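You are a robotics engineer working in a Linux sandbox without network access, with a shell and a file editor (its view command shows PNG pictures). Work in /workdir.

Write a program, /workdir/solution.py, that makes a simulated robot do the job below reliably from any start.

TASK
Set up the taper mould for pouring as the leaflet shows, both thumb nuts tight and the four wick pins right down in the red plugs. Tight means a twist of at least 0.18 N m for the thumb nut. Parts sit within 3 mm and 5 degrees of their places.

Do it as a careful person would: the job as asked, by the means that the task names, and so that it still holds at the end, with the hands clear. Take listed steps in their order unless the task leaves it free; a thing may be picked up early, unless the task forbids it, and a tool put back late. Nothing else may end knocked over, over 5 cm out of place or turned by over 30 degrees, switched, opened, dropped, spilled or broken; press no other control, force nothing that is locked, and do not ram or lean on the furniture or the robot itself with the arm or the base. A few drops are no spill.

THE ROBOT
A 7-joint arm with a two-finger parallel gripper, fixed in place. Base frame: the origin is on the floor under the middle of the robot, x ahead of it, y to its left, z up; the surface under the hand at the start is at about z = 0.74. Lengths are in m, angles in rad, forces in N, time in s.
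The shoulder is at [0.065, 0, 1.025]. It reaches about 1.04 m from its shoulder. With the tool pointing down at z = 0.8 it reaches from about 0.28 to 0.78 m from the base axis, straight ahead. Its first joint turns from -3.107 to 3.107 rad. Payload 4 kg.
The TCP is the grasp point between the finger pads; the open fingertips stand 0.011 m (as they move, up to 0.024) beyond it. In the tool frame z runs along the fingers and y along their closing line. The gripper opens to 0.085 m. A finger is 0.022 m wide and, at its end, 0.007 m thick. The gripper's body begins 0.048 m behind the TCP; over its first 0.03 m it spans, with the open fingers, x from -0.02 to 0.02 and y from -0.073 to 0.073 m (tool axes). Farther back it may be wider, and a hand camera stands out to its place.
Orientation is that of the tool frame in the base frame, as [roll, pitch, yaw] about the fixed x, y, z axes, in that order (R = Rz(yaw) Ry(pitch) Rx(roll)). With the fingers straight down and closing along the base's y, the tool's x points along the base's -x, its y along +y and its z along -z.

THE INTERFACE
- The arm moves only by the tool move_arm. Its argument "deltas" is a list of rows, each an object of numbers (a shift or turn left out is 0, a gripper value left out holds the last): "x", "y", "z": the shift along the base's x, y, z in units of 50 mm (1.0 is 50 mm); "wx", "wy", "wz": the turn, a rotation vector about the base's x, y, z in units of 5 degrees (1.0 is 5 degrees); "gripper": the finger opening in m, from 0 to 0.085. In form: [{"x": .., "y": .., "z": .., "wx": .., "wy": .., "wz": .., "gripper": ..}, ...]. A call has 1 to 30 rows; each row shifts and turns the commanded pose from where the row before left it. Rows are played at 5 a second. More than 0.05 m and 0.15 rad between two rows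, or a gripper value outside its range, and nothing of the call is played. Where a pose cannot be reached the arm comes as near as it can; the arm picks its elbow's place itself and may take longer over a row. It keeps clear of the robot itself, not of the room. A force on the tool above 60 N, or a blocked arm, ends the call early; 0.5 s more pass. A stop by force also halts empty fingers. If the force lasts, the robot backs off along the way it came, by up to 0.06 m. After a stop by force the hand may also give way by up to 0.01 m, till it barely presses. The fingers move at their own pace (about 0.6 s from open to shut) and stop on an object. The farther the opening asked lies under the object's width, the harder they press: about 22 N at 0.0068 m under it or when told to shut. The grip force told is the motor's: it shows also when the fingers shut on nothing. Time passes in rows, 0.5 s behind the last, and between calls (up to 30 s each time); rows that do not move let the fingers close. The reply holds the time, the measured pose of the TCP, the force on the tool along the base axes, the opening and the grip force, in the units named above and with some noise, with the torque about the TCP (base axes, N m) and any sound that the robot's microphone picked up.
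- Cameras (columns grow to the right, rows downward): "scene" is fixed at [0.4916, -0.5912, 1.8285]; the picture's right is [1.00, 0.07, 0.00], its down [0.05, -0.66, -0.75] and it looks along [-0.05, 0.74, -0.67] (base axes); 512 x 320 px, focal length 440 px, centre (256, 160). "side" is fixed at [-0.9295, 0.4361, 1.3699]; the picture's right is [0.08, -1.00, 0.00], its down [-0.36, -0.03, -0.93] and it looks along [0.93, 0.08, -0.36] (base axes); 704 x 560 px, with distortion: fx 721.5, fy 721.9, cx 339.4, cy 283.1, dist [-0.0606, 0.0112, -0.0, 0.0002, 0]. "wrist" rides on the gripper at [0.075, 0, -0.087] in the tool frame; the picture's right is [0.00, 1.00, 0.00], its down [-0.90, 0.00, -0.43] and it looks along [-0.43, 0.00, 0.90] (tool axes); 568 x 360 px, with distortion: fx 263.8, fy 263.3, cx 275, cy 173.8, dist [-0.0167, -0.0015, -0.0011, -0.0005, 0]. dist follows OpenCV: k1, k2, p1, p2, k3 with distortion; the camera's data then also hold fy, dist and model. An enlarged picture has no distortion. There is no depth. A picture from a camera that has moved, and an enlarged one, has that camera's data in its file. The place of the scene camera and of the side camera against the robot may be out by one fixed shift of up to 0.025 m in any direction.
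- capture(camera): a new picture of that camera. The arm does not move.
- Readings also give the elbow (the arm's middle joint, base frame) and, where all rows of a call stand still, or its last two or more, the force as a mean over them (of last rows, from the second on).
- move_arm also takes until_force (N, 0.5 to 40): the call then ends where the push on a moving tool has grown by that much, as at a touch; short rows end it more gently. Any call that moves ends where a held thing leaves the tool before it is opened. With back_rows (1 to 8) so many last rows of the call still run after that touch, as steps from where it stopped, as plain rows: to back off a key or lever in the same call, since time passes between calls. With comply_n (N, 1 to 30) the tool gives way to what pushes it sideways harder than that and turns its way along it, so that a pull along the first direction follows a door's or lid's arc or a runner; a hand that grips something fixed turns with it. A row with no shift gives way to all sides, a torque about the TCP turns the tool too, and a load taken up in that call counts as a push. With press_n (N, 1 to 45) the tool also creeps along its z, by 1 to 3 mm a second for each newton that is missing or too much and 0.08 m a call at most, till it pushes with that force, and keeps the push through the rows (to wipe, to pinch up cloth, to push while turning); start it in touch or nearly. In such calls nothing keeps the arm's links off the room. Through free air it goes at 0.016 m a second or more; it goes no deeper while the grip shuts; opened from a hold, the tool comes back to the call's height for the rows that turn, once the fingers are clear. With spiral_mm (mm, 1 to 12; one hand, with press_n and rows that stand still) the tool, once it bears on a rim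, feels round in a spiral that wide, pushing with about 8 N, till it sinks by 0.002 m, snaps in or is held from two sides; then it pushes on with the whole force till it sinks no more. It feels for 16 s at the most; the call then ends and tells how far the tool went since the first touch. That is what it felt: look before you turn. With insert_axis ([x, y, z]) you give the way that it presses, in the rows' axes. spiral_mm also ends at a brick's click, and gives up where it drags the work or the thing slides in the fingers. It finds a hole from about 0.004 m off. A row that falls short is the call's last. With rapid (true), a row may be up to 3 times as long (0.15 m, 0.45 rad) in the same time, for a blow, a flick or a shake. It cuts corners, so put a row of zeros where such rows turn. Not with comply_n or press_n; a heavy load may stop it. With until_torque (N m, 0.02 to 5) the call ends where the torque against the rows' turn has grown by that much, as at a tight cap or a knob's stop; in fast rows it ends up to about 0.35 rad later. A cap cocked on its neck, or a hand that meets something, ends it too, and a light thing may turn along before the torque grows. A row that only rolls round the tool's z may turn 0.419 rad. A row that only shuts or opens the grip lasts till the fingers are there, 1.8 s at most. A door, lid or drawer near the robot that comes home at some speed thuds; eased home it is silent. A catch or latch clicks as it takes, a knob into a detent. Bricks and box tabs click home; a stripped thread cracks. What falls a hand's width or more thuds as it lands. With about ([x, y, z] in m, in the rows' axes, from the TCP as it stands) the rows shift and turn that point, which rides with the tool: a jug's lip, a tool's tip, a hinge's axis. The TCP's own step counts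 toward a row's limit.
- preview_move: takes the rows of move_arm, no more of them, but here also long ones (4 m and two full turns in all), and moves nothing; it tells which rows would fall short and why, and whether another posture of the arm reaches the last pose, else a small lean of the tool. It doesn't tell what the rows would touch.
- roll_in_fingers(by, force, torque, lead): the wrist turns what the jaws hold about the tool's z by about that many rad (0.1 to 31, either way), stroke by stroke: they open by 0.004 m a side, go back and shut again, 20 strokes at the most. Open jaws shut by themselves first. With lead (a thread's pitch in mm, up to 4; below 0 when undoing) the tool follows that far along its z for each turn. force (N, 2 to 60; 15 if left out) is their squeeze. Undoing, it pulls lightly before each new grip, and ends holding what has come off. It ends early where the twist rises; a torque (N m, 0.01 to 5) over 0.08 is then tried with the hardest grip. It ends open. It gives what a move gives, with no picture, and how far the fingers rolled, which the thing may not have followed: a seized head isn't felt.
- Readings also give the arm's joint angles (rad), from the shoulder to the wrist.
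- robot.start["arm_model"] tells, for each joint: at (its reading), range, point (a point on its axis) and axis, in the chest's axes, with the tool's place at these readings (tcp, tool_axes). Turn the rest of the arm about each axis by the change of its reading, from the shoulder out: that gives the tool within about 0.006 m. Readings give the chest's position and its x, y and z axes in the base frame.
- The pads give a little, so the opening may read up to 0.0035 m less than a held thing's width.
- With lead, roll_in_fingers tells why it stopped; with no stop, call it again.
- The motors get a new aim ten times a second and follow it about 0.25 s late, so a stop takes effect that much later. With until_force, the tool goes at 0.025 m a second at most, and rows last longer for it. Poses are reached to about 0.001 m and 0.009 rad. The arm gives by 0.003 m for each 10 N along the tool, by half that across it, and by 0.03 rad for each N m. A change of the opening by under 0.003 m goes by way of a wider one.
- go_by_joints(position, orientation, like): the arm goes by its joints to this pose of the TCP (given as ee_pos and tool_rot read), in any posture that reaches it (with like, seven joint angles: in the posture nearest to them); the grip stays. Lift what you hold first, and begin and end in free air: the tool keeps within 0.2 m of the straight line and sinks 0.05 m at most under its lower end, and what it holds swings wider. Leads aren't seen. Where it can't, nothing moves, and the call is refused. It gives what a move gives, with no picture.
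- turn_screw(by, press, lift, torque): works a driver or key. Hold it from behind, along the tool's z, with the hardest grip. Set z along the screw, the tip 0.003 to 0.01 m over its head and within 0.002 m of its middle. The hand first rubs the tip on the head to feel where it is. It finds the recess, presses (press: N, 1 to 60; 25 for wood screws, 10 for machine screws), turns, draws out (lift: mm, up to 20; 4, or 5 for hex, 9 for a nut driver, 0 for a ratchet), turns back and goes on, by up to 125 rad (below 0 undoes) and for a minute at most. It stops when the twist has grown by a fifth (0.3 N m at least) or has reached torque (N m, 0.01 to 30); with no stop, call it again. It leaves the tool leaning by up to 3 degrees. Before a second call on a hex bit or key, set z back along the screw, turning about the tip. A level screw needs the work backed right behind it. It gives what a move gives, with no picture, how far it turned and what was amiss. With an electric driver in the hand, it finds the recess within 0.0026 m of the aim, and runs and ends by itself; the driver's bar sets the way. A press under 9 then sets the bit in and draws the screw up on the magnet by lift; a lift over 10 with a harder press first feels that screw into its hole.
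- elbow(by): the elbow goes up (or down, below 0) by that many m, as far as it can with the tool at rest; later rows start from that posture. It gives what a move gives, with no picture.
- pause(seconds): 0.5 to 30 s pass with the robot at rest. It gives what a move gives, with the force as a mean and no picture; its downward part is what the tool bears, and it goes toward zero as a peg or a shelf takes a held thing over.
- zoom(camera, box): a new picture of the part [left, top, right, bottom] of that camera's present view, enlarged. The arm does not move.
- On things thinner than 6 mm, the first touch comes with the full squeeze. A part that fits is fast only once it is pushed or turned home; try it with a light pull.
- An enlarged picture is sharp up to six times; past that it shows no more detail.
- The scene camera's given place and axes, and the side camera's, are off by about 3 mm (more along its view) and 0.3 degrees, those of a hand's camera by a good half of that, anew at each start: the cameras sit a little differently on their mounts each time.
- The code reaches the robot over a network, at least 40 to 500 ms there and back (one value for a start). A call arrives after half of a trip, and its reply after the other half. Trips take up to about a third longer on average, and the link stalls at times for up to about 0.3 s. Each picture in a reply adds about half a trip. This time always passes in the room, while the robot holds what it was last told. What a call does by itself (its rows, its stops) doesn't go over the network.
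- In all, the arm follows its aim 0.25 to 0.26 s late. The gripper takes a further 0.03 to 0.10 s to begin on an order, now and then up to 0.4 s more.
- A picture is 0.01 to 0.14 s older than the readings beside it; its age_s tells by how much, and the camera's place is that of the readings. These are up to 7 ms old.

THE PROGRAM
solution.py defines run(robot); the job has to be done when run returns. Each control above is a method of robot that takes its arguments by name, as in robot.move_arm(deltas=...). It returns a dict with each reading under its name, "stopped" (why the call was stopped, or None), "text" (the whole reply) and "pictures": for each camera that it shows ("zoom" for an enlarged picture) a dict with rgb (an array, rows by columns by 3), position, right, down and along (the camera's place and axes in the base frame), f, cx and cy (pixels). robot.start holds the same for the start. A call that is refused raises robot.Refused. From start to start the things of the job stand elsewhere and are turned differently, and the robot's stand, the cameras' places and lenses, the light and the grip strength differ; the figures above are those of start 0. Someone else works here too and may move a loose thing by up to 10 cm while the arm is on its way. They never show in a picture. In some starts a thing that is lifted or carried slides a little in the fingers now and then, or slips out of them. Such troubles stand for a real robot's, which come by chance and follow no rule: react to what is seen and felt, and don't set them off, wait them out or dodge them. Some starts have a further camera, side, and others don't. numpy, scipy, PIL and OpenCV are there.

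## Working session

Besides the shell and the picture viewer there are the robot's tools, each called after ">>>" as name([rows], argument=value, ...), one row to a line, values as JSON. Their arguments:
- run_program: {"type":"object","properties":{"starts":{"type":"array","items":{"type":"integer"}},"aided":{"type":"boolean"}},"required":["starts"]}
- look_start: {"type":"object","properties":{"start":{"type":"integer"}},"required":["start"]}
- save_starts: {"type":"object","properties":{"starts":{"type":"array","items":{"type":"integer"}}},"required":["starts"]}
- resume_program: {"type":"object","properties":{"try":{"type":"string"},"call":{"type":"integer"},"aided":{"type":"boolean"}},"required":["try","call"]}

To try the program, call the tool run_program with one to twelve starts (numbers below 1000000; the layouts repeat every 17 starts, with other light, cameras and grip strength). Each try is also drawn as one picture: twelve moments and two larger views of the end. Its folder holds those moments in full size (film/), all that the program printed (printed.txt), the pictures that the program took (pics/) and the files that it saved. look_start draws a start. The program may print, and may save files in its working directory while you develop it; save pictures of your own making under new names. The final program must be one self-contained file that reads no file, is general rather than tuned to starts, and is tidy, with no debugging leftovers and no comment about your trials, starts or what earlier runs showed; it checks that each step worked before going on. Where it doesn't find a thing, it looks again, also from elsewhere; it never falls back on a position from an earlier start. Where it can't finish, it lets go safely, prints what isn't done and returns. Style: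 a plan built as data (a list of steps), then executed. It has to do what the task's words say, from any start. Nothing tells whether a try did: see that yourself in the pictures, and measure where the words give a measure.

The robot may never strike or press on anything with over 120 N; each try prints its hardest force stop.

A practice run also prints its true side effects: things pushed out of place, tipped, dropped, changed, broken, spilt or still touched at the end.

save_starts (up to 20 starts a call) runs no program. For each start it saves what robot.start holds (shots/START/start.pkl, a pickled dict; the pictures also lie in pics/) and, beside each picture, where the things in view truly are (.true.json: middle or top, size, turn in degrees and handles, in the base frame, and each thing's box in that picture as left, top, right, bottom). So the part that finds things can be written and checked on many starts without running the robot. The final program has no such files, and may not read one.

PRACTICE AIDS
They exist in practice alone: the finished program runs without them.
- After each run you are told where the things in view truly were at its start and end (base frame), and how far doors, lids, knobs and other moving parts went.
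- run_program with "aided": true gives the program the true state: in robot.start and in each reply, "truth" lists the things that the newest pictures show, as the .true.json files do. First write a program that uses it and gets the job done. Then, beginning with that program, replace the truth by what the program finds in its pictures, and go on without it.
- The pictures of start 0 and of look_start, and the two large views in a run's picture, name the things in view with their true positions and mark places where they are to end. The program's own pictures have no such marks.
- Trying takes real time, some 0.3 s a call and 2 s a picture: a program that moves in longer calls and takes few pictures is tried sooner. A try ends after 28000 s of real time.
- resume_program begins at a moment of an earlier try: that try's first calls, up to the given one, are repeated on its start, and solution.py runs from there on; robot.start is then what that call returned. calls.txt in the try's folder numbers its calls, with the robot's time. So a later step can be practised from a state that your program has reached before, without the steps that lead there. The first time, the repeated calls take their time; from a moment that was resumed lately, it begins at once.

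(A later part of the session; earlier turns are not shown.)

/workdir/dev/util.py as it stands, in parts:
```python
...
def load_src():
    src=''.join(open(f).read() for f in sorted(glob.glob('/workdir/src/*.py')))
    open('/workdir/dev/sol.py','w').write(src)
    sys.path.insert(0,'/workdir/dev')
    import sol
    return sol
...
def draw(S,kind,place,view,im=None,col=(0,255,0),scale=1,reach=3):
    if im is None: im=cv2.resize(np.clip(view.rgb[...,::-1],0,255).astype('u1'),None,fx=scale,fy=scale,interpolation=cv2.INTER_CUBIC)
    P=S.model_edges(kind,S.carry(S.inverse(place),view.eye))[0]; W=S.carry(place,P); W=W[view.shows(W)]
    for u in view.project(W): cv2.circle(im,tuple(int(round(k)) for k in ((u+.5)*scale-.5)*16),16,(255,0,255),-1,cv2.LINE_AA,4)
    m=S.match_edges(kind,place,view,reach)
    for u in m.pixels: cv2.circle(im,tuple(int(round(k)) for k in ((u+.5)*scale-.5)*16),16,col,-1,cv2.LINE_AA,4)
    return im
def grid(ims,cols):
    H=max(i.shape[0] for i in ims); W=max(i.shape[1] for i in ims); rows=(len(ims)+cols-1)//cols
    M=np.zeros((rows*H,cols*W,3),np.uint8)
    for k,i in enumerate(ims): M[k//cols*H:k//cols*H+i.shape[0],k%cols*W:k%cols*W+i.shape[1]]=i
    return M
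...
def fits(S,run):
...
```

```bash
cd /workdir && awk '/^> fetch \(.pin/{c=1} c{print}' runs/017_start103/trace.txt | cut -c1-190 | head -75
```

```text
> fetch ('pin', -23)
> take ('pin', [592.0, -103.0, 867.0], 1) cost 0.0 tilt 1/0 open 31
   #493 t1521 move[10]  p [ 591.8 -102.3  937.8] F [-0.3 -0.7  1.2] w30.5 j3 -0.1 j7 -0.2 
     fit pin pics [495] q0.91 d [ 0.8  0.8  1.0] rot [-0.5 -1.1  0.0] foot4.8 err [ 1.4 -0.7 -2.8] i142
   #496 t1523 move[2] {'until_force': 6} p [ 592.2 -102.9  924.5] F [ 0.3 -0.1 -0.6] w30.5 j3 -0.1 j7 -0.2 
     fit pin pics [495, 497] q0.92 d [-0.1  0.0 -0.3] rot [-0.2 -0.6  0.0] foot4.5 err [ 1.9 -0.9 -3.1] i143
   #498 t1526 move[6] {'until_force': 6} p [ 593.7 -102.2  879.7] F [-0.1 -0.3 -0.7] w30.5 j3 -0.1 j7 -0.2 
   #499 t1527 move[2] {'until_force': 6} p [ 592.9 -102.8  879.4] F [-0.3  0.3 -0.2] w30.5 j3 -0.1 j7 -0.3 
   #500 t1529 move[2]  p [ 592.9 -102.7  879.3] F [-0.4  0.4  0.5] w12.5 j3 -0.1 j7 -0.3 
   #501 t1532 move[5] {'until_force': 20} p [ 593.7 -103.0  928.9] F [-0.2 -0.4  0.3] w12.5 j3 -0.1 j7 -0.2 
> approach ('pin', -23)
   #502 t1536 move[16]  p [  470.5    14.8  1049.3] F [-0.4 -0.4  0.1] w12.5 j3 -0.2 j7 -0.1 
> check_mould
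     fit head pics [503] q0.68 d [-0.2  0.8 -0.0] rot [-0.0  0.0 -0.1] foot110.0 err [-0.2  0.4 -1.0] i144
> look_in_hand
     fit pin pics [504] q0.87 d [-1.3 -0.2  1.6] rot [ 0.0  2.4 -0.0] foot173.0 err [ 3.7  0.3 -4.7] i145
   #505 t1538 move[6]  p [  473.1    15.4  1052.3] F [-1.1  0.2  0.7] w12.5 j3 -0.2 j7 -0.1 
   #506 t1540 move[3] {'until_force': 6} p [  474.1    15.9  1024.4] F [ 0.0 -0.4 -0.7] w12.5 j3 -0.2 j7 -0.1 
> set_in ('pin', -23)
> look_in_hand
     fit pin pics [507] q0.80 d [ 0.4 -0.3 -0.1] rot [-0.2 -0.5  0.0] foot148.2 err [ 3.2  0.4 -4.4] i146
> hole_for ('pin', -23)
     fit guide pics [508] q1.00 d [ 0.4  1.0  0.0] rot [-0.0  0.0 -0.0] foot134.0 err [ 0.3  0.6 -1.0] i147
   #509 t1542 move[2] {'until_force': 6} p [  474.2    15.9  1024.6] F [-0.1 -0.1 -1.4] w12.5 j3 -0.2 j7 -0.1 
   #510 t1543 move[2] {'until_force': 6} p [  474.3    16.1  1024.5] F [ 1.0  0.2  0.0] w12.5 j3 -0.2 j7 -0.1 
   #511 t1544 move[2] {'until_force': 6} p [  474.3    16.1  1024.3] F [-0.6 -0.3 -0.1] w12.5 j3 -0.2 j7 -0.1 
   #512 t1545 move[2] {'until_force': 6} p [  474.1    16.1  1023.3] F [ 0.2  0.5  0.0] w12.5 j3 -0.2 j7 -0.1 
   #513 t1547 move[30] {'until_force': 5} p [  474.0    16.5  1014.6] F [-0.1 -0.2  0.1] w12.5 j3 -0.2 j7 -0.1 stopped in row 6: the force on the tool changed by as much as was asked; the co
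   #514 t1548 move[2] {'until_force': 20} p [  474.1    16.3  1023.5] F [-0.1  0.7 -0.5] w12.5 j3 -0.2 j7 -0.1 
> look_in_hand
     fit pin pics [515] q0.82 d [-0.1  0.1 -0.2] rot [-0.1  0.9  0.0] foot147.5 err [ 4.6 -0.1 -4.2] i148
> hole_for ('pin', -23)
     fit guide pics [516] q1.00 d [ 0.1  0.9  0.0] rot [-0.0  0.0 -0.0] foot134.0 err [-0.0  0.5 -1.0] i149
   #517 t1550 move[2] {'until_force': 6} p [  472.7    15.6  1023.9] F [ 0.5  0.2  0.0] w12.5 j3 -0.2 j7 -0.1 
   #518 t1551 move[2] {'until_force': 6} p [  473.7    15.5  1023.9] F [ 1.2 -0.5  0.3] w12.5 j3 -0.2 j7 -0.1 
   #519 t1553 move[30] {'until_force': 5} p [  474.9    14.9  1014.1] F [ 0.5 -1.0 -0.3] w12.5 j3 -0.2 j7 -0.1 stopped in row 6: the force on the tool changed by as much as was asked; the co
   #520 t1554 move[2] {'until_force': 20} p [  474.0    15.5  1024.7] F [-0.5 -0.8 -0.1] w12.5 j3 -0.2 j7 -0.1 
> look_in_hand
     fit pin pics [521] q0.86 d [ 0.1 -0.2  0.1] rot [ 0.1 -0.2 -0.0] foot148.6 err [ 5.0  0.5 -4.0] i150
> hole_for ('pin', -23)
     fit guide pics [522] q1.00 d [ 0.1  1.1  0.0] rot [-0.0  0.0 -0.0] foot134.0 err [ 0.0  0.7 -1.0] i151
   #523 t1556 move[2] {'until_force': 6} p [  473.4    16.3  1025.5] F [ 0.5 -0.2 -0.5] w12.5 j3 -0.2 j7 -0.1 
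   #524 t1556 move[2] {'until_force': 6} p [  473.5    16.0  1025.0] F [ 0.0  0.7  0.2] w12.5 j3 -0.2 j7 -0.1 
   #525 t1558 move[2] {'until_force': 6} p [  474.3    16.8  1025.1] F [ 0.6 -0.2 -0.2] w12.5 j3 -0.2 j7 -0.1 
   #526 t1559 move[2] {'until_force': 6} p [  473.4    15.9  1024.9] F [-0.5  0.4  0.3] w12.5 j3 -0.2 j7 -0.1 
   #527 t1561 move[30] {'until_force': 5} p [  472.9    16.9  1014.1] F [ 0.2  0.0  0.5] w12.5 j3 -0.2 j7 -0.1 stopped in row 7: the force on the tool changed by as much as was asked; the co
   #528 t1562 move[3] {'until_force': 20} p [  473.4    16.7  1024.5] F [-0.2 -0.3 -0.4] w12.5 j3 -0.2 j7 -0.1 
> approach ('pin', -23)
   #529 t1564 move[6]  p [  471.8    15.8  1050.5] F [ 0.7 -0.2  0.0] w12.5 j3 -0.2 j7 -0.1 
> check_mould
     fit head pics [530] q0.68 d [ 0.1  0.7 -0.0] rot [-0.0  0.0 -0.1] foot110.0 err [ 0.0  0.2 -1.0] i152
> look_in_hand
     fit pin pics [531] q0.83 d [ 0.0  0.0  0.2] rot [ 0.1  0.9 -0.0] foot174.3 err [ 6.6  0.4 -4.4] i153
   #532 t1566 move[6]  p [  473.7    15.3  1051.7] F [ 0.2  0.5 -0.5] w12.5 j3 -0.2 j7 -0.1 
   #533 t1568 move[3] {'until_force': 6} p [  474.3    14.3  1024.2] F [-0.4 -0.6  0.1] w12.5 j3 -0.2 j7 -0.1 
> set_in ('pin', -23)
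> look_in_hand
     fit pin pics [534] q0.81 d [-0.1  0.1 -0.1] rot [-0.1  0.1  0.0] foot148.1 err [ 6.4  0.9 -4.6] i154
> hole_for ('pin', -23)
     fit guide pics [535] q1.00 d [ 0.3  1.2  0.0] rot [-0.0  0.0 -0.0] foot134.0 err [ 0.2  0.7 -1.0] i155
   #536 t1570 move[2] {'until_force': 6} p [  474.4    15.7  1024.0] F [ 0.5  0.1 -0.3] w12.5 j3 -0.2 j7 -0.1 
   #537 t1571 move[2] {'until_force': 6} p [  474.3    15.6  1024.0] F [-0.1  0.8  0.0] w12.5 j3 -0.2 j7 -0.1 
   #538 t1572 move[2] {'until_force': 6} p [  473.6    16.4  1024.4] F [ 0.0 -1.3  0.4] w12.5 j3 -0.2 j7 -0.1 
   #539 t1573 move[2] {'until_force': 6} p [  474.7    17.0  1024.2] F [ 0.3 -0.6 -0.7] w12.5 j3 -0.2 j7 -0.1 
   #540 t1575 move[30] {'until_force': 5} p [  474.0    16.8  1013.6] F [ 0.4  0.2  0.6] w12.5 j3 -0.2 j7 -0.1 stopped in row 7: the force on the tool changed by as much as was asked; the co
   #541 t1576 move[3] {'until_force': 20} p [  474.2    17.0  1024.5] F [ 0.3  0.4 -1.0] w12.5 j3 -0.2 j7 -0.1 
> look_in_hand
     fit pin pics [542] q0.85 d [-0.3  0.0  0.1] rot [ 0.0 -0.1 -0.0] foot148.2 err [ 6.8  0.6 -5.4] i156
> hole_for ('pin', -23)
     fit guide pics [543] q1.00 d [ 0.2  0.9  0.0] rot [-0.0  0.0 -0.0] foot134.0 err [ 0.1  0.5 -1.0] i157
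   #544 t1578 move[2] {'until_force': 6} p [  474.5    15.8  1025.1] F [-0.7 -0.4  0.6] w12.5 j3 -0.2 j7 -0.1 
   #545 t1579 move[2] {'until_force': 6} p [  474.4    15.6  1025.1] F [-0.3  0.1 -0.5] w12.5 j3 -0.2 j7 -0.1 
   #546 t1581 move[30] {'until_force': 5} p [  475.2    15.8  1013.4] F [ 0.4  0.1  0.3] w12.5 j3 -0.2 j7 -0.1 stopped in row 7: the force on the tool changed by as much as was asked; the co
   #547 t1582 move[3] {'until_force': 20} p [  475.3    15.9  1024.2] F [-0.1 -0.3  0.3] w12.5 j3 -0.2 j7 -0.1 
> look_in_hand
```

```bash
cd /workdir/dev && cat > /tmp/v3.py <<'E'
import sys; sys.path.insert(0,'/workdir/dev')
from util import *
S=load_src(); F=fits(S,'017_start103'); ims=[]
for i in (142,143,145,146):
    k,g,p,s,r,mk=F[i]; v=mk()[-1]; ims.append(draw(S,k,p,v,scale=1.25))
ims.append(cv2.resize(F[146][5]()[-1].rgb[...,::-1],None,fx=1.25,fy=1.25)); ims.append(cv2.resize(F[147][5]()[-1].rgb[...,::-1],None,fx=1.25,fy=1.25))
cv2.imwrite('/tmp/show.png',grid(ims,2))
E
python3 /tmp/v3.py
```

```text
(no output)
```

View /tmp/show.png

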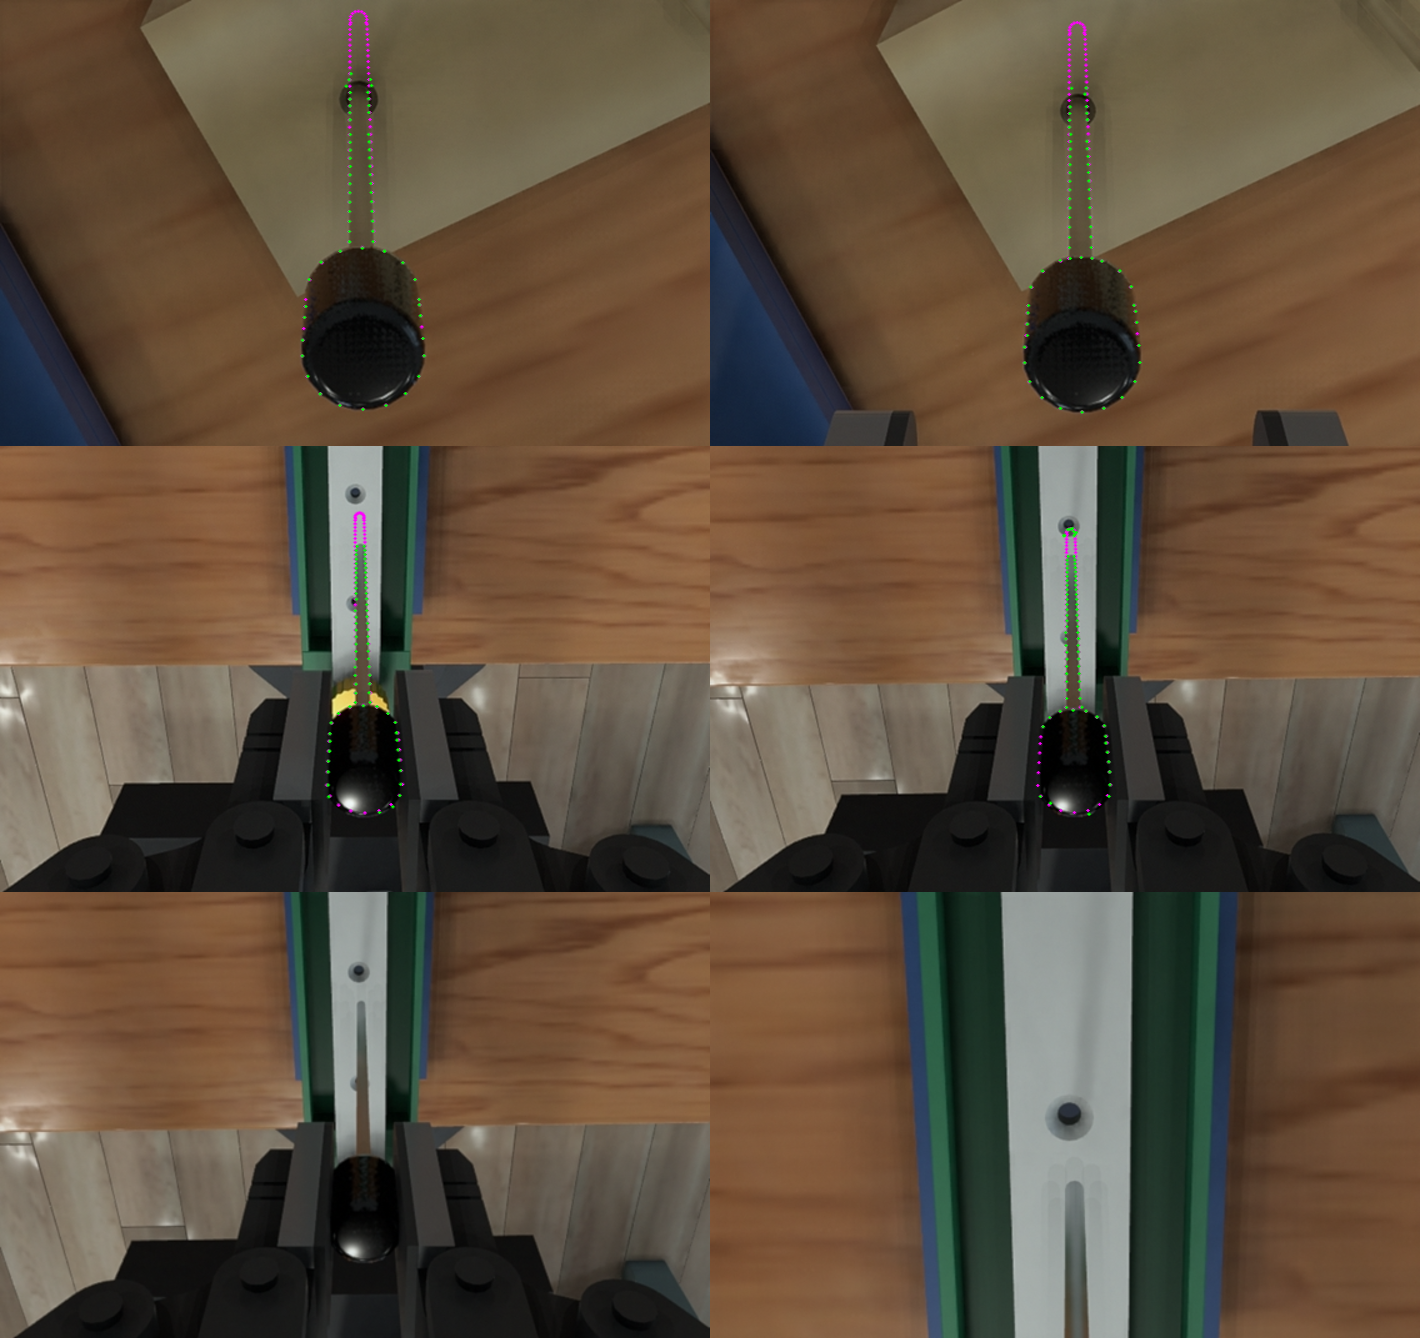

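```bash
cd /workdir && python3 - <<'E'
import re,glob,numpy as np
for f in sorted(glob.glob('runs/017*/trace.txt')):
    L=open(f).read().split('\n'); takes=sum(l.startswith('> take') for l in L); out=[]
    for i,l in enumerate(L):
        if l.startswith('> look_in_hand'):
            fs=[]
            for m in L[i+1:]:
                if not m.strip().startswith('fit'): break
                fs.append(m)
            m=re.match(r'\s+fit (\w+) pics .*q([\d.]+) d \[(.*?)\] rot \[(.*?)\] foot(\S+) err (\[.*?\])? (i\d+)',fs[0])
            d=np.array(m[3].split(),float); r=np.array(m[4].split(),float)
            if m[1]!='pin' and (len(fs)>1 or abs(d).max()>1.6 or abs(r).max()>1.5): out.append(f'   {len(fs)} '+fs[0].strip()[:150])
    print(f[5:17],'takes',takes,'left',sum('has left' in l for l in L)); print(*out,sep='\n') if out else 0
E
awk '/^> fetch \(.pin/{c=1} c{print}' runs/017_start113/trace.txt | cut -c1-170 | grep -v "^> look\|^> check\|^> hole"| head -44
```

```text
017_start103 takes 26 left 0
   1 fit nut pics [372] q0.83 d [-1.3 -0.5  2.0] rot [-0.1  0.0 -0.0] foot171.9 err [-72.7 133.6 171.0] i109
017_start104 takes 19 left 0
   1 fit nut pics [343] q0.93 d [-0.1  0.0  2.5] rot [-0.5 -1.1 -0.0] foot173.0 err [  64.2   58.2  172.1] i104
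   1 fit nut pics [376] q0.94 d [-1.4 -0.1  2.1] rot [-0.1 -1.0 -0.0] foot173.0 err [-1.0 -1.2 -2.9] i114
017_start105 takes 30 left 0
   1 fit plug pics [73] q0.96 d [ 0.6  0.2  4.0] rot [-0.1  0.2  0.0] foot19.8 err [-0.1  0.1 -1.1] i6
   1 fit nut pics [291] q0.94 d [-1.3 -0.2  2.0] rot [-0.5 -0.5 -0.0] foot173.4 err [-181.2   78.3  172.5] i95
017_start106 takes 40 left 0
   1 fit nut pics [306] q0.79 d [-0.2  0.6  1.9] rot [ 0.0 -0.3  0.0] foot173.3 err [-125.3   34.0  172.4] i95
017_start107 takes 12 left 1
   1 fit plug pics [264] q0.84 d [ 0.3 -0.1 -0.4] rot [ 1.7  0.2  0.5] foot182.6 err [-0.4 -1.0 -1.2] i30
017_start111 takes 22 left 0
   1 fit tube pics [270] q0.72 d [ 0.8  0.2 -1.7] rot [ 0.1 -0.7 -0.0] foot42.0 err [ 0.2 -0.1 -1.0] i75
   1 fit head pics [288] q0.93 d [-1.7  1.2  4.7] rot [ 0.3 -3.5 -0.3] foot234.1 err [ 0.7  0.2 -0.9] i81
   1 fit nut pics [386] q0.91 d [-1.4  0.0  1.9] rot [-0.5 -1.2 -0.0] foot173.3 err [120.2 -26.4  29.4] i115
017_start113 takes 22 left 0
   1 fit nut pics [375] q0.94 d [-1.2 -0.5  1.7] rot [ 0.2 -1.1  0.0] foot174.6 err [-0.7 -1.0 -2.3] i109
017_start114 takes 36 left 0
   1 fit nut pics [346] q0.92 d [-0.9 -0.1  2.1] rot [ 0.1  0.1 -0.0] foot172.8 err [-1.9 -0.4 -3.1] i104
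   1 fit nut pics [381] q0.96 d [-2.0  0.3  1.7] rot [ 0.1 -0.8  0.0] foot173.6 err [   2.7  226.6   29.7] i114
017_start115 takes 18 left 0
   1 fit nut pics [278] q0.78 d [-1.3  0.0  1.8] rot [ 0.1 -0.4 -0.0] foot172.9 err [-1.8  1.5 -3.0] i85
017_start116 takes 11 left 2
   1 fit tube pics [285] q0.83 d [ 1.2 -0.5 -1.8] rot [ 0.1 -0.3  0.0] foot183.5 err [-0.2  0.4 -0.5] i74
017_start117 takes 28 left 0
017_start118 takes 22 left 0
> fetch ('pin', -23)
> take ('pin', [555.0, 295.0, 868.0], 1) cost 0.0 tilt 1/0 open 31
   #486 t1420 move[15]  p [ 556.2  295.8  938.7] F [ 0.4  0.4  1.2] w30.2 j3 -0.0 j7 -0.4 
     fit pin pics [488] q0.90 d [ 0.1 -0.0  0.7] rot [ 0.4 -1.8  0.0] foot5.7 err [ 2.1  0.2 -2.0] i134
   #489 t1422 move[2] {'until_force': 6} p [ 555.2  294.5  925.5] F [ 0.3  0.1 -0.2] w30.1 j3 -0.0 j7 -0.4 
     fit pin pics [488, 490] q0.89 d [-0.0  0.0  0.1] rot [ 0.1 -0.4  0.0] foot5.8 err [ 2.5  0.4 -2.0] i135
   #491 t1424 move[6] {'until_force': 6} p [ 553.4  294.0  883.4] F [-0.1 -0.5  0.1] w30.5 j3 -0.0 j7 -0.4 
   #492 t1425 move[2] {'until_force': 6} p [ 553.3  294.0  883.4] F [-0.8 -0.2 -0.3] w30.5 j3 -0.0 j7 -0.4 
   #493 t1426 move[2] {'until_force': 6} p [ 553.7  295.0  881.9] F [-0.1 -0.5 -0.2] w30.5 j3 -0.0 j7 -0.4 
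   #494 t1427 move[2] {'until_force': 6} p [ 554.1  293.5  881.5] F [ 0.0 -1.3  0.5] w30.5 j3 -0.0 j7 -0.4 
   #495 t1428 move[2] {'until_force': 6} p [ 553.9  294.5  880.8] F [-0.4  0.7 -0.4] w29.7 j3 -0.0 j7 -0.4 
   #496 t1430 move[2]  p [ 554.1  294.1  881.2] F [ 0.0  0.6 -0.2] w12.8 j3 -0.0 j7 -0.4 
   #497 t1432 move[5] {'until_force': 20} p [ 554.0  294.8  931.6] F [-0.4 -0.2 -0.6] w12.8 j3 -0.0 j7 -0.4 
> approach ('pin', -23)
   #498 t1438 move[23]  p [  201.9   487.7  1052.0] F [ 0.4  0.0  0.8] w12.8 j3 -0.4 j7 -0.1 
     fit head pics [499] q0.85 d [-0.3 -0.0 -0.0] rot [-0.0 -0.0 -0.1] foot110.0 err [-0.5 -0.4 -1.0] i136
     fit pin pics [500] q0.93 d [-0.3  0.0  0.7] rot [ 0.0  0.2  0.0] foot175.6 err [-0.2  1.9 -3.0] i137
   #501 t1440 move[6]  p [  199.8   488.6  1052.0] F [ 0.7 -0.9 -0.1] w12.8 j3 -0.4 j7 -0.1 
   #502 t1442 move[3] {'until_force': 6} p [  199.0   488.0  1022.2] F [ 0.2 -0.7 -1.3] w12.8 j3 -0.4 j7 -0.1 
> set_in ('pin', -23)
     fit pin pics [503] q0.88 d [-0.7  0.0  0.8] rot [-0.2 -0.1 -0.0] foot145.0 err [-0.1  1.3 -3.6] i138
     fit guide pics [504] q1.00 d [-0.8  0.2  0.0] rot [-0.0  0.0 -0.0] foot134.0 err [-0.1 -0.2 -1.0] i139
   #505 t1443 move[2] {'until_force': 6} p [  199.8   489.9  1022.1] F [-1.0 -0.1  0.2] w12.8 j3 -0.4 j7 -0.1 
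   #506 t1444 move[2] {'until_force': 6} p [  199.3   489.2  1021.8] F [ 0.4 -1.0 -0.6] w12.8 j3 -0.4 j7 -0.1 
   #507 t1451 move[30] {'until_force': 5} p [ 199.1  489.9  950.7] F [ 1.6 -2.2  0.4] w12.8 j3 -0.3 j7 -0.2 
   #508 t1455 move[17] {'until_force': 5} p [ 199.5  489.4  910.5] F [-0.9 -3.0  0.9] w12.8 j3 -0.3 j7 -0.2 
> let_go
   #509 t1456 move[2]  p [ 200.2  490.4  910.1] F [ 0.4  0.3  0.6] w21.1 j3 -0.3 j7 -0.2 
   #510 t1458 move[5] {'until_force': 20} p [ 200.0  489.4  956.4] F [-0.5 -0.3  0.1] w21.1 j3 -0.3 j7 -0.2 
     fit pin pics [511] q0.92 d [-0.9  0.9  1.4] rot [ 0.5  0.3  0.0] foot26.5 err [-1.1  1.1 -1.2] i140
   #512 t1461 move[6]  p [ 200.3  487.9  947.9] F [ 0.1  0.0 -0.5] w40.2 j3 -0.3 j7 -0.1 
     fit head pics [513] q0.82 d [ 0.1  0.0  0.0] rot [-0.0  0.0 -0.1] foot110.0 err [-0.2 -0.3 -1.0] i141
   #514 t1464 move[6]  p [ 200.2  489.0  948.7] F [ 0.2  0.5  0.0] w40.2 j3 -0.3 j7 -0.1 
   #515 t1465 move[2]  p [ 200.2  489.1  948.6] F [-0.6  0.2 -0.4] w0.4 j3 -0.3 j7 -0.1 
   #516 t1466 move[2] {'until_force': 6} p [ 199.2  488.1  934.3] F [ 0.1 -0.2 -1.4] w0.4 j3 -0.3 j7 -0.2 
   #517 t1467 move[2] {'until_force': 6} p [ 200.2  488.4  934.2] F [-0.1 -0.5  0.6] w0.4 j3 -0.3 j7 -0.2 
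   #518 t1470 move[13] {'until_force': 15} p [ 200.0  489.0  921.4] F [ 0.8  0.2  0.3] w0.4 j3 -0.3 j7 -0.2 stopped in row 13: the force on the tool changed by as much as
   #519 t1473 move[5] {'until_force': 20} p [ 199.3  489.6  964.7] F [-0.5 -0.4 -0.5] w0.4 j3 -0.3 j7 -0.1 
   #520 t1474 move[2]  p [ 199.6  489.4  963.6] F [ 0.3  0.5  0.2] w39.9 j3 -0.3 j7 -0.1 
     fit pin pics [521] q0.85 d [-0.9  0.3  0.8] rot [ 0.7  0.2  0.0] foot25.8 err [ 0.0  0.7 -1.8] i142
     fit pin pics [521] q0.88 d [-0.6  1.2 -1.1] rot [-0.0  0.8  0.0] foot27.9 err [-0.3  0.8  0.2] i143
!! Setback the pin is not right down
> recover
   #522 t1477 move[5] {'until_force': 20} p [  199.3   490.0  1016.0] F [-0.4 -0.5  0.0] w39.9 j3 -0.4 j7 -0.1 
```

```bash
cd /workdir && wc -l src/*.py dev/*.py && cat src/a_geometry.py src/b_parts.py
```

```text
   153 src/a_geometry.py
   106 src/b_parts.py
   233 src/c_vision.py
   202 src/d_finder.py
   201 src/e_arm.py
   221 src/f_planner.py
   194 src/g_scene.py
   536 src/h_job.py
    46 dev/collect1.py
    29 dev/collect2.py
    32 dev/dims.py
    63 dev/dims2.py
     7 dev/ed.py
    60 dev/exp1.py
    22 dev/exp2.py
   167 dev/fake.py
    18 dev/leaf.py
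    39 dev/lib0.py
    24 dev/lint.py
    44 dev/meas.py
    13 dev/mont.py
    38 dev/rebias.py
     8 dev/show.py
  1846 dev/sol.py
    15 dev/stat.py
    22 dev/tfind.py
    15 dev/tplan.py
    95 dev/trace.py
    58 dev/util.py
    14 dev/vfit.py
     8 dev/vmask.py
  4529 total
"""Sets up the taper mould: plugs, tubes, pouring head, pin guide, thumb nuts and wick pins.

The hand camera finds every part by fitting a model of its edges to pictures. Each part is looked at
before it is gripped and again in the fingers, is set in by feel, and is checked in its seat.
"""
import copy
import functools
import itertools
import math
from collections import namedtuple
from dataclasses import dataclass

import cv2
import numpy as np
from scipy import ndimage
from scipy.spatial import cKDTree
from scipy.spatial.transform import Rotation

# ---------------------------------------------------------------------------------------------------
# Poses and solids (metres and radians; a pose is a 4 x 4 matrix)
# ---------------------------------------------------------------------------------------------------

X, Y, Z = np.eye(3)
MM = 0.001
DEG = math.pi / 180
norm = np.linalg.norm


def turn(vector):
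    return cv2.Rodrigues(np.array(vector, float))[0]


def turn_between(start, end):
    """The rotation vector, in outer axes, that leads from one pose's orientation to another's."""
    return Rotation.from_matrix(end[:3, :3] @ start[:3, :3].T).as_rotvec()


def unit(vectors):
    return vectors / np.maximum(norm(vectors, axis=-1, keepdims=True), 1e-12)


def swing(start, end):
    """The least rotation vector that takes one direction into another."""
    axis = np.cross(start, end)
    return (unit(axis) if norm(axis) > 1e-9 else X) * math.atan2(norm(axis), start @ end)


def wrap(angle):
    return (angle + math.pi) % (2 * math.pi) - math.pi


def pose(position=(0, 0, 0), rotation=np.eye(3)):
    result = np.eye(4)
    result[:3, :3], result[:3, 3] = rotation, position
    return result


def inverse(frame):
    return pose(-frame[:3, :3].T @ frame[:3, 3], frame[:3, :3].T)


def carry(frame, points):
    return np.asarray(points, float) @ frame[:3, :3].T + frame[:3, 3]


def shifted(frame, shift):
    return pose(frame[:3, 3] + shift, frame[:3, :3])


def turned(frame, vector, pivot):
    rotation = turn(vector)
    return pose(pivot + rotation @ (frame[:3, 3] - pivot), rotation @ frame[:3, :3])


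def lean(frame):
    """The angle between a pose's z axis and the vertical."""
    return math.acos(np.clip(frame[2, 2], -1, 1))


def both(*values):
    return [0] + [side * value for value in values for side in (-1, 1)]


def circle(count):
    angles = np.arange(count) * 2 * math.pi / count
    return np.stack([np.cos(angles), np.sin(angles), 0 * angles], 1)


def spaced(start, end, step):
    return np.linspace(start, end, max(2, math.ceil(norm(np.subtract(end, start)) / step) + 1))


Solid = namedtuple("Solid", "round centre half")


def block(xs, ys, zs):
    """A box from its spans in mm; a single number stands for a span to both sides."""
    spans = np.array([(-s, s) if np.isscalar(s) else sorted(s) for s in (xs, ys, zs)]) * MM
    return Solid(False, spans.mean(1), (spans[:, 1] - spans[:, 0]) / 2)


def drum(radius, zs, x=0):
    """A cylinder along z, in mm."""
    return block((x - radius, x + radius), radius, zs)._replace(round=True)


def distance(solids, points):
    """Signed distance from each point to the nearest solid."""
    nearest = np.full(points.shape[:-1], np.inf)
    for solid in solids:
        offset = points - solid.centre
        over = np.abs(offset) - solid.half
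        if solid.round:
            over = np.stack([np.hypot(offset[..., 0], offset[..., 1]) - solid.half[0], over[..., 2]], -1)
        nearest = np.minimum(nearest, norm(np.maximum(over, 0), axis=-1) + np.minimum(over.max(-1), 0))
    return nearest


def first_hit(solids, eye, points):
    """Where the sight line to each point first meets a solid: 1 at the point, infinite if never."""
    rays = points - eye
    rays = np.where(np.abs(rays) < 1e-12, 1e-12, rays)
    first = np.full(points.shape[:-1], np.inf)
    for solid in solids:
        start = eye - solid.centre
        low, high = (-solid.half - start) / rays, (solid.half - start) / rays
        enter, leave = np.minimum(low, high).max(-1), np.maximum(low, high).min(-1)
        if solid.round:
            a, b = (rays[..., :2] ** 2).sum(-1), rays[..., :2] @ start[:2]
            square = b * b - a * (start[:2] @ start[:2] - solid.half[0] ** 2)
            root = np.sqrt(np.maximum(square, 0))
            enter = np.maximum(enter, (-b - root) / a)
            leave = np.where(square > 0, np.minimum(leave, (root - b) / a), -np.inf)
        first = np.where((enter < leave) & (enter > 0), np.minimum(first, enter), first)
    return first


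def skin(solids, step):
    """Points spread over the surfaces of solids."""
    points = []
    for solid in solids:
        if solid.round:
            radius, height = solid.half[0], solid.half[2]
            rim = circle(max(4, math.ceil(2 * math.pi * radius / step))) * radius
            local = [rim + z * Z for z in spaced(-height, height, step)]
            local = np.vstack(local + [rim / 2 + height * Z, rim / 2 - height * Z])
        else:
            local = np.stack(np.meshgrid(*[spaced(-h, h, step) for h in solid.half]), -1).reshape(-1, 3)
            local = local[(np.abs(local) > solid.half - 1e-9).any(1)]
        points.append(local + solid.centre)
    return np.vstack(points)


# ---------------------------------------------------------------------------------------------------
# The parts (sizes in mm; each has its origin under its middle and z up as it sits in the mould)
# ---------------------------------------------------------------------------------------------------

BENCH = 0.739
SOCKETS = (-23, 23, -69, 69)
STUDS = (-115, 115)
PITCH = 1 * MM

# A tone weighs the logarithms of red, green and blue so that one material stands out from its
# surroundings. "any" takes whatever change of colour there is.
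TONES = {
    "red": (1.4, -1.4, 0), "unred": (-1.4, 1.4, 0), "green": (-1, 1, 0), "brown": (1, -1, 0),
    "blue": (-0.7, 0, 0.7), "gold": (-0.3, 1.7, -1.4), "pale": (-0.3, 0, 1.3), "dull": (0.3, 0, -1.3),
    "dark": (-0.8, 0, 0), "shaded": (-0.4, -0.5, -0.4), "any": (0, 0, 0),
}

Outline = namedtuple("Outline", "solids tone weight", defaults=(1.0,))
Loop = namedtuple("Loop", "points along tone facing weight")


def ring(radius, z, tone, x=0, facing=1, weight=1.0):
    """A round edge on a face that looks up (or down); the tone is higher inside."""
    rim = circle(min(48, max(14, round(4 * radius))))
    return Loop((rim * radius + x * X + z * Z) * MM, np.cross(Z, rim), tone, facing, weight)


def border(half_x, half_y, z, tone):
    """A rectangular edge on a face that looks up; the tone is higher inside."""
    corners = np.array([(sx * half_x, sy * half_y, z) for sx, sy in ((1, 1), (-1, 1), (-1, -1), (1, -1))]) * MM
    sides = [spaced(a, b, 4 * MM)[1:-1] for a, b in zip(corners, np.roll(corners, -1, 0))]
    return Loop(np.vstack(sides), np.vstack([np.tile(unit(s[1] - s[0]), (len(s), 1)) for s in sides]), tone, 1, 1.0)


@dataclass(eq=False)
class Kind:
    """A sort of thing: its shape, and the edges that it shows."""
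    name: str
    count: int
    solids: list
    outlines: list
    loops: list = ()
    reversible: bool = False

    def __post_init__(self):
        self.round = self.solids[0].round
        self.corners = skin(self.solids, 25 * MM)
        self.step = np.clip(np.ptp(self.corners, axis=0).max() / 40, 2 * MM, 12 * MM)
        self.skin = skin(self.solids, max(5 * MM, self.step))
        self.middle = self.solids[0].centre
        self.half_length, self.width = self.solids[0].half[:2] * (1, 2)


def base_kind():
    slab = block(134.9, 40, (2.2, 17.9))
    return Kind("base", 1, [slab] + [drum(3, (17, 154), x) for x in STUDS], [Outline([slab], "blue")],
                [ring(15.1, 16.2, "shaded", x, weight=0.3) for x in SOCKETS])


def plug_kind():
    solids = [drum(14.4, (0.5, 14)), drum(9.5, (14, 20.5)), drum(8.4, (20.5, 23.8))]
    return Kind("plug", 4, solids, [Outline(solids, "red")], [ring(7.27, 23.8, "shaded", weight=0.4)])


def tube_kind():
    wall = [drum(12.8, (0, 90))]
    rims = [ring(radius, z, tone, facing=facing) for radius, tone in ((12.74, "pale"), (9.74, "dull"))
            for z, facing in ((0, -1), (90, 1))]
    return Kind("tube", 4, wall, [Outline(wall, "any", 0.25)], rims, reversible=True)


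def head_kind():
    solids = [block(132, 24, (0, 8))] + [block(*spans, (0, 24)) for side in (-1, 1) for spans in
                                         ((132, (21 * side, 24 * side)), ((96 * side, 132 * side), 24))]
    loops = [border(95.7, 20.9, 24, "shaded")] + [ring(3.4, 24, "shaded", x) for x in STUDS]
    loops += [ring(9.08, 7.5, "brown", x, weight=0.5) for x in SOCKETS]
    loops += [ring(14, 0, "shaded", x, facing=-1, weight=0.5) for x in SOCKETS]
    return Kind("head", 1, solids, [Outline([block(132, 23.93, (0, 24))], "green")], loops)


def guide_kind():
    bar = [block(132, 10, (0, 8))]
    return Kind("guide", 1, bar, [Outline(bar, "pale")],
                [ring(1.7, 5.6, "dull", x) for x in SOCKETS] + [ring(3.4, 6.4, "dull", x) for x in STUDS])


def nut_kind():
    solids = [drum(13, (3.7, 14.2)), drum(7, (0, 3.7))]
    return Kind("nut", 2, solids, [Outline(solids, "gold")],
                [ring(3.35, 14.2, "shaded"), ring(3.35, 0, "shaded", facing=-1)])


def pin_kind():
    knob, shank = drum(6.3, (117, 130.7)), drum(1.5, (0, 117))
    return Kind("pin", 4, [knob, shank], [Outline([knob], "dark"), Outline([shank], "any", 0.08)])


def leaflet_kind():
    board = [block(210, (0, 310), (-2, 0))]
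    return Kind("leaflet", 1, board, [Outline(board, "pale")])


BASE, PLUG, TUBE, HEAD = base_kind(), plug_kind(), tube_kind(), head_kind()
GUIDE, NUT, PIN, LEAFLET = guide_kind(), nut_kind(), pin_kind(), leaflet_kind()
```

```bash
cd /workdir && cat src/c_vision.py
```

```text
# ---------------------------------------------------------------------------------------------------
# Pictures and the fitting of edge models
# ---------------------------------------------------------------------------------------------------


class View:
    """An undistorted picture with its camera's pose."""

    def __init__(self, picture):
        axes = np.column_stack([picture["right"], picture["down"], picture["along"]])
        self.camera = pose(picture["position"], Rotation.from_matrix(axes).as_matrix())
        self.focal, self.centre = picture["f"], np.array([picture["cx"], picture["cy"]]) - 0.5
        self.rgb = np.ascontiguousarray(picture["rgb"], np.uint8)
        self.size = np.array(self.rgb.shape[1::-1])
        self.log = np.log(cv2.GaussianBlur(self.rgb.astype(np.float32), (0, 0), 0.7) + 4)
        self.screens = []

    @property
    def eye(self):
        return self.camera[:3, 3]

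    def seen_from(self, frame):
        """The same picture with its camera and screens given in another frame."""
        view = copy.copy(self)
        view.camera = inverse(frame) @ self.camera
        view.screens = [(inverse(frame) @ place, solids) for place, solids in self.screens]
        return view

    def behind(self, screens):
        """The same picture with further things that hide parts of it."""
        view = copy.copy(self)
        view.screens = self.screens + screens
        return view

    def project(self, points):
        local = carry(inverse(self.camera), points)
        return self.centre + self.focal * local[..., :2] / np.maximum(local[..., 2:], 1e-3)

    def on_level(self, pixels, height):
        """The points at a height that show at these pixels."""
        flat = (np.asarray(pixels, float) - self.centre) / self.focal
        rays = np.concatenate([flat, np.ones_like(flat[..., :1])], -1) @ self.camera[:3, :3].T
        return self.eye + rays * (height - self.eye[2]) / np.minimum(rays[..., 2:], -1e-3)

    def frames(self, points, border=3):
        pixels = self.project(points)
        return ((pixels >= border) & (pixels < self.size - 1 - border)).all(-1)

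    def shows(self, points, border=3):
        """Which points are in the picture and not behind a screen, such as a finger."""
        shown = self.frames(points, border)
        for place, solids in self.screens:
            back = inverse(place)
            shown[shown] = first_hit(solids, carry(back, self.eye), carry(back, points[shown])) > 0.995
        return shown

    def pixel_size(self, point):
        return abs(carry(inverse(self.camera), point)[2]) / self.focal


def sample(image, pixels):
    pixels = pixels.astype(np.float32)
    values = cv2.remap(image, pixels[..., 0], pixels[..., 1], cv2.INTER_LINEAR, borderMode=cv2.BORDER_REPLICATE)
    return values.astype(np.float32)


def silhouette(solids, eye, step):
    """Points on the silhouette of solids, with the edge's direction and the way outward at each."""
    points, along = [], []
    for solid in solids:
        if solid.round:
            radius, height = solid.half[0], solid.half[2]
            rim = circle(max(16, math.ceil(2 * math.pi * radius / step)))
            points += [solid.centre + rim * radius + side * height * Z for side in (-1, 1)]
            along += [np.cross(Z, rim)] * 2
            toward = (eye - solid.centre) * (X + Y)
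            angle = math.acos(min(1, radius / max(norm(toward), 1e-9)))
            lines = [(turn(side * angle * Z) @ unit(toward) * radius, height * Z) for side in (-1, 1)]
        else:
            lines = [(np.roll([0, a, b], k) * solid.half, np.eye(3)[k] * solid.half)
                     for k in range(3) for a in (-1, 1) for b in (-1, 1)]
        for middle, reach in lines:
            points.append(solid.centre + spaced(middle - reach, middle + reach, step)[1:-1])
            along.append(np.tile(unit(reach), (len(points[-1]), 1)))
    points, along = np.vstack(points), np.vstack(along)
    aside = unit(np.cross(along, points - eye))
    left, right = (np.isfinite(first_hit(solids, eye, points + side * 0.2 * MM * aside)) for side in (1, -1))
    edge = left != right
    return points[edge], along[edge], np.where(left[:, None], -aside, aside)[edge]


def model_edges(kind, eye):
    """A part's visible edges: points, directions, ways outward, tones and weights."""
    groups = [(*silhouette(outline.solids, eye, kind.step), outline) for outline in kind.outlines]
    groups += [(loop.points, loop.along, np.cross(loop.along, Z), loop) for loop in kind.loops
               if unit(eye - loop.points[0])[2] * loop.facing > 0.25]
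    edges = [(points, along, outward, np.tile(TONES[look.tone], (len(points), 1)), np.full(len(points), look.weight))
             for points, along, outward, look in groups]
    edges = [np.concatenate(column) for column in zip(*edges)]
    if not kind.round:  # only a bar's short ends tell where it is along its length
        edges[4] = edges[4] * np.where(np.abs(edges[1][:, 1]) > 0.9999, 2.5, 1)
    free = first_hit(kind.solids, eye, edges[0]) > 1 - 3 * MM / norm(eye - kind.middle)
    return [column[free] for column in edges]


Match = namedtuple("Match", "points pixels normals offsets weights expected")


def match_edges(kind, place, view, reach):
    """Looks across each model edge, up to `reach` pixels away, for the edge in the picture."""
    edges = model_edges(kind, carry(inverse(place), view.eye))
    shown = view.shows(carry(place, edges[0] + 0.5 * MM * edges[2]))
    points, along, outward, tones, weights = (column[shown] for column in edges)
    if len(points) == 0:
        return Match(points, np.zeros((0, 2)), np.zeros((0, 2)), weights, weights, 0.0)
    pixels, ahead, outside = (view.project(carry(place, points + 0.1 * MM * way)) for way in (0, along, outward))
    tangents = unit(ahead - pixels)
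    normals = tangents[:, ::-1] * (1, -1)
    normals *= np.sign(((outside - pixels) * normals).sum(1))[:, None]

    def across(image, steps):
        line = pixels[:, None] + steps[..., None] * normals[:, None]
        return sum(sample(image, line + side * tangents[:, None]) for side in (-1, 0, 1)) / 3

    steps = np.arange(-math.ceil(reach) - 1.5, math.ceil(reach) + 2)
    profile = across(view.log, steps[None])
    change, steps = profile[:, :-3] - profile[:, 3:], steps[:-3] + 1.5
    drop = np.where(tones.any(1)[:, None], (change * tones[:, None]).sum(-1), 0.8 * norm(change, axis=-1))
    peaks = (drop >= ndimage.maximum_filter1d(drop, 3, axis=1)) * np.minimum(drop, 0.7)
    best = (peaks * (1 - 0.4 * (steps / steps[-1]) ** 2)).argmax(1)
    found = (peaks[np.arange(len(best)), best] > 0.12) & (np.abs(steps[best]) < steps[-1])

    # The share of the inner colour in the pixels across an edge places it to a fraction of a pixel.
    offsets, half = steps[best], np.clip(1.2 * MM / view.pixel_size(place[:3, 3]), 1.3, 2.5)
    for _ in range(2):
        colours = across(view.rgb, offsets[:, None] + np.linspace(-half, half, 9))
        span = colours[:, :1] - colours[:, -1:]
        share = ((colours - colours[:, -1:]) * span).sum(-1) / ((span ** 2).sum(-1) + 1e-6)
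        offsets = offsets + (np.clip(share, 0, 1).sum(1) - 4.5) * half / 4
    targets = pixels + offsets[:, None] * normals
    return Match(*(column[found] for column in (points, targets, normals, offsets, weights)), weights.sum())


def misfits(matches, place, views):
    return np.concatenate([((view.project(carry(place, match.points)) - match.pixels) * match.normals).sum(1)
                           for match, view in zip(matches, views)])


def solve(residual, matches, start, scale):
    """Robust Gauss-Newton steps for unknowns that each have a standard normal prior."""
    x, basis = start.copy(), np.eye(len(start))
    weights = np.concatenate([match.weights for match in matches])
    for _ in range(2):
        errors = residual(x)
        slopes = np.stack([(residual(x + 1e-3 * e) - errors) / 1e-3 for e in basis], 1)
        weighted = slopes.T * weights / (1 + (errors / scale) ** 2) ** 2 / scale ** 2
        x -= np.linalg.solve(weighted @ slopes + basis, weighted @ errors + x)
    return x


def agreement(kind, place, views):
    """The share of a part's expected edges that the pictures show where they should be."""
    good = expected = 0
    for view in views:
        slack = max(1.1, 0.6 * MM / view.pixel_size(carry(place, kind.middle)))
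        match = match_edges(kind, place, view, slack + 1)
        good, expected = good + match.weights[np.abs(match.offsets) < slack].sum(), expected + match.expected
    return good / max(expected, 18)


def visible(kind, place, view):
    """The share of a part's edges that a picture would show."""
    points, *_, weights = model_edges(kind, carry(inverse(place), view.eye))
    return weights[view.shows(carry(place, points))].sum() / max(weights.sum(), 1)


def leeway(shift, rise, tilt, spin):
    """How far a guess may be off, in mm and degrees."""
    return np.array([shift * MM, shift * MM, rise * MM, tilt * DEG, tilt * DEG, spin * DEG])


def fit(kind, guess, views, spread, reach):
    """Refines a pose on pictures; returns it with its agreement.

    `spread` is the guess's leeway, and `reach` how far from the guess edges are looked for.
    """
    pivot = carry(guess, kind.middle)
    views = [view for view in views if view.frames(carry(guess, kind.corners)).any()]
    if not views:
        return guess, 0.0

    def placed(x):
        return shifted(turned(guess, x[3:] * spread[3:], pivot), x[:3] * spread[:3])

    x, pixels = np.zeros(6), max(3.0, reach / min(view.pixel_size(pivot) for view in views))
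    for window in np.geomspace(pixels, 2.5, round(1.5 * math.log2(pixels / 2.5)) + 3):
        matches = [match_edges(kind, placed(x), view, window) for view in views]
        if sum(len(match.points) for match in matches) < 8:
            return guess, 0.0
        x = solve(lambda y: misfits(matches, placed(y), views), matches, x, 0.45 * window)
    return placed(x), agreement(kind, placed(x), views)


def best_fit(kind, guesses, views, spread, reach, enough=1):
    """The best fit from some guesses, which are tried in turn till one agrees well enough."""
    best = (None, -1)
    for guess in guesses:
        best = max(best, fit(kind, guess, views, spread, reach), key=lambda trial: trial[1])
        if best[1] >= enough:
            break
    return best


def calibrate(kind, guess, views):
    """Finds how the camera sits on its mount, and a flat part's pose, from views on all sides of it."""
    spread = np.array([3 * MM] * 3 + [0.4 * DEG] * 3 + [10 * MM, 10 * MM, 0.3 * MM, 2 * DEG])

    def unpack(x):
        x = x * spread
        mount, copies = pose(x[:3], turn(x[3:6])), [copy.copy(view) for view in views]
        for view in copies:
            view.camera = view.camera @ mount
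        return mount, shifted(turned(guess, x[9] * Z, guess[:3, 3]), x[6:9]), copies

    x = np.zeros(10)
    for window in (12, 8, 5, 3, 2, 2):
        _, place, copies = unpack(x)
        matches = [match_edges(kind, place, view, window) for view in copies]
        x = solve(lambda y: misfits(matches, *unpack(y)[1:]), matches, x, 0.4 * window)
    mount, place, copies = unpack(x)
    return mount, place, agreement(kind, place, copies)
```

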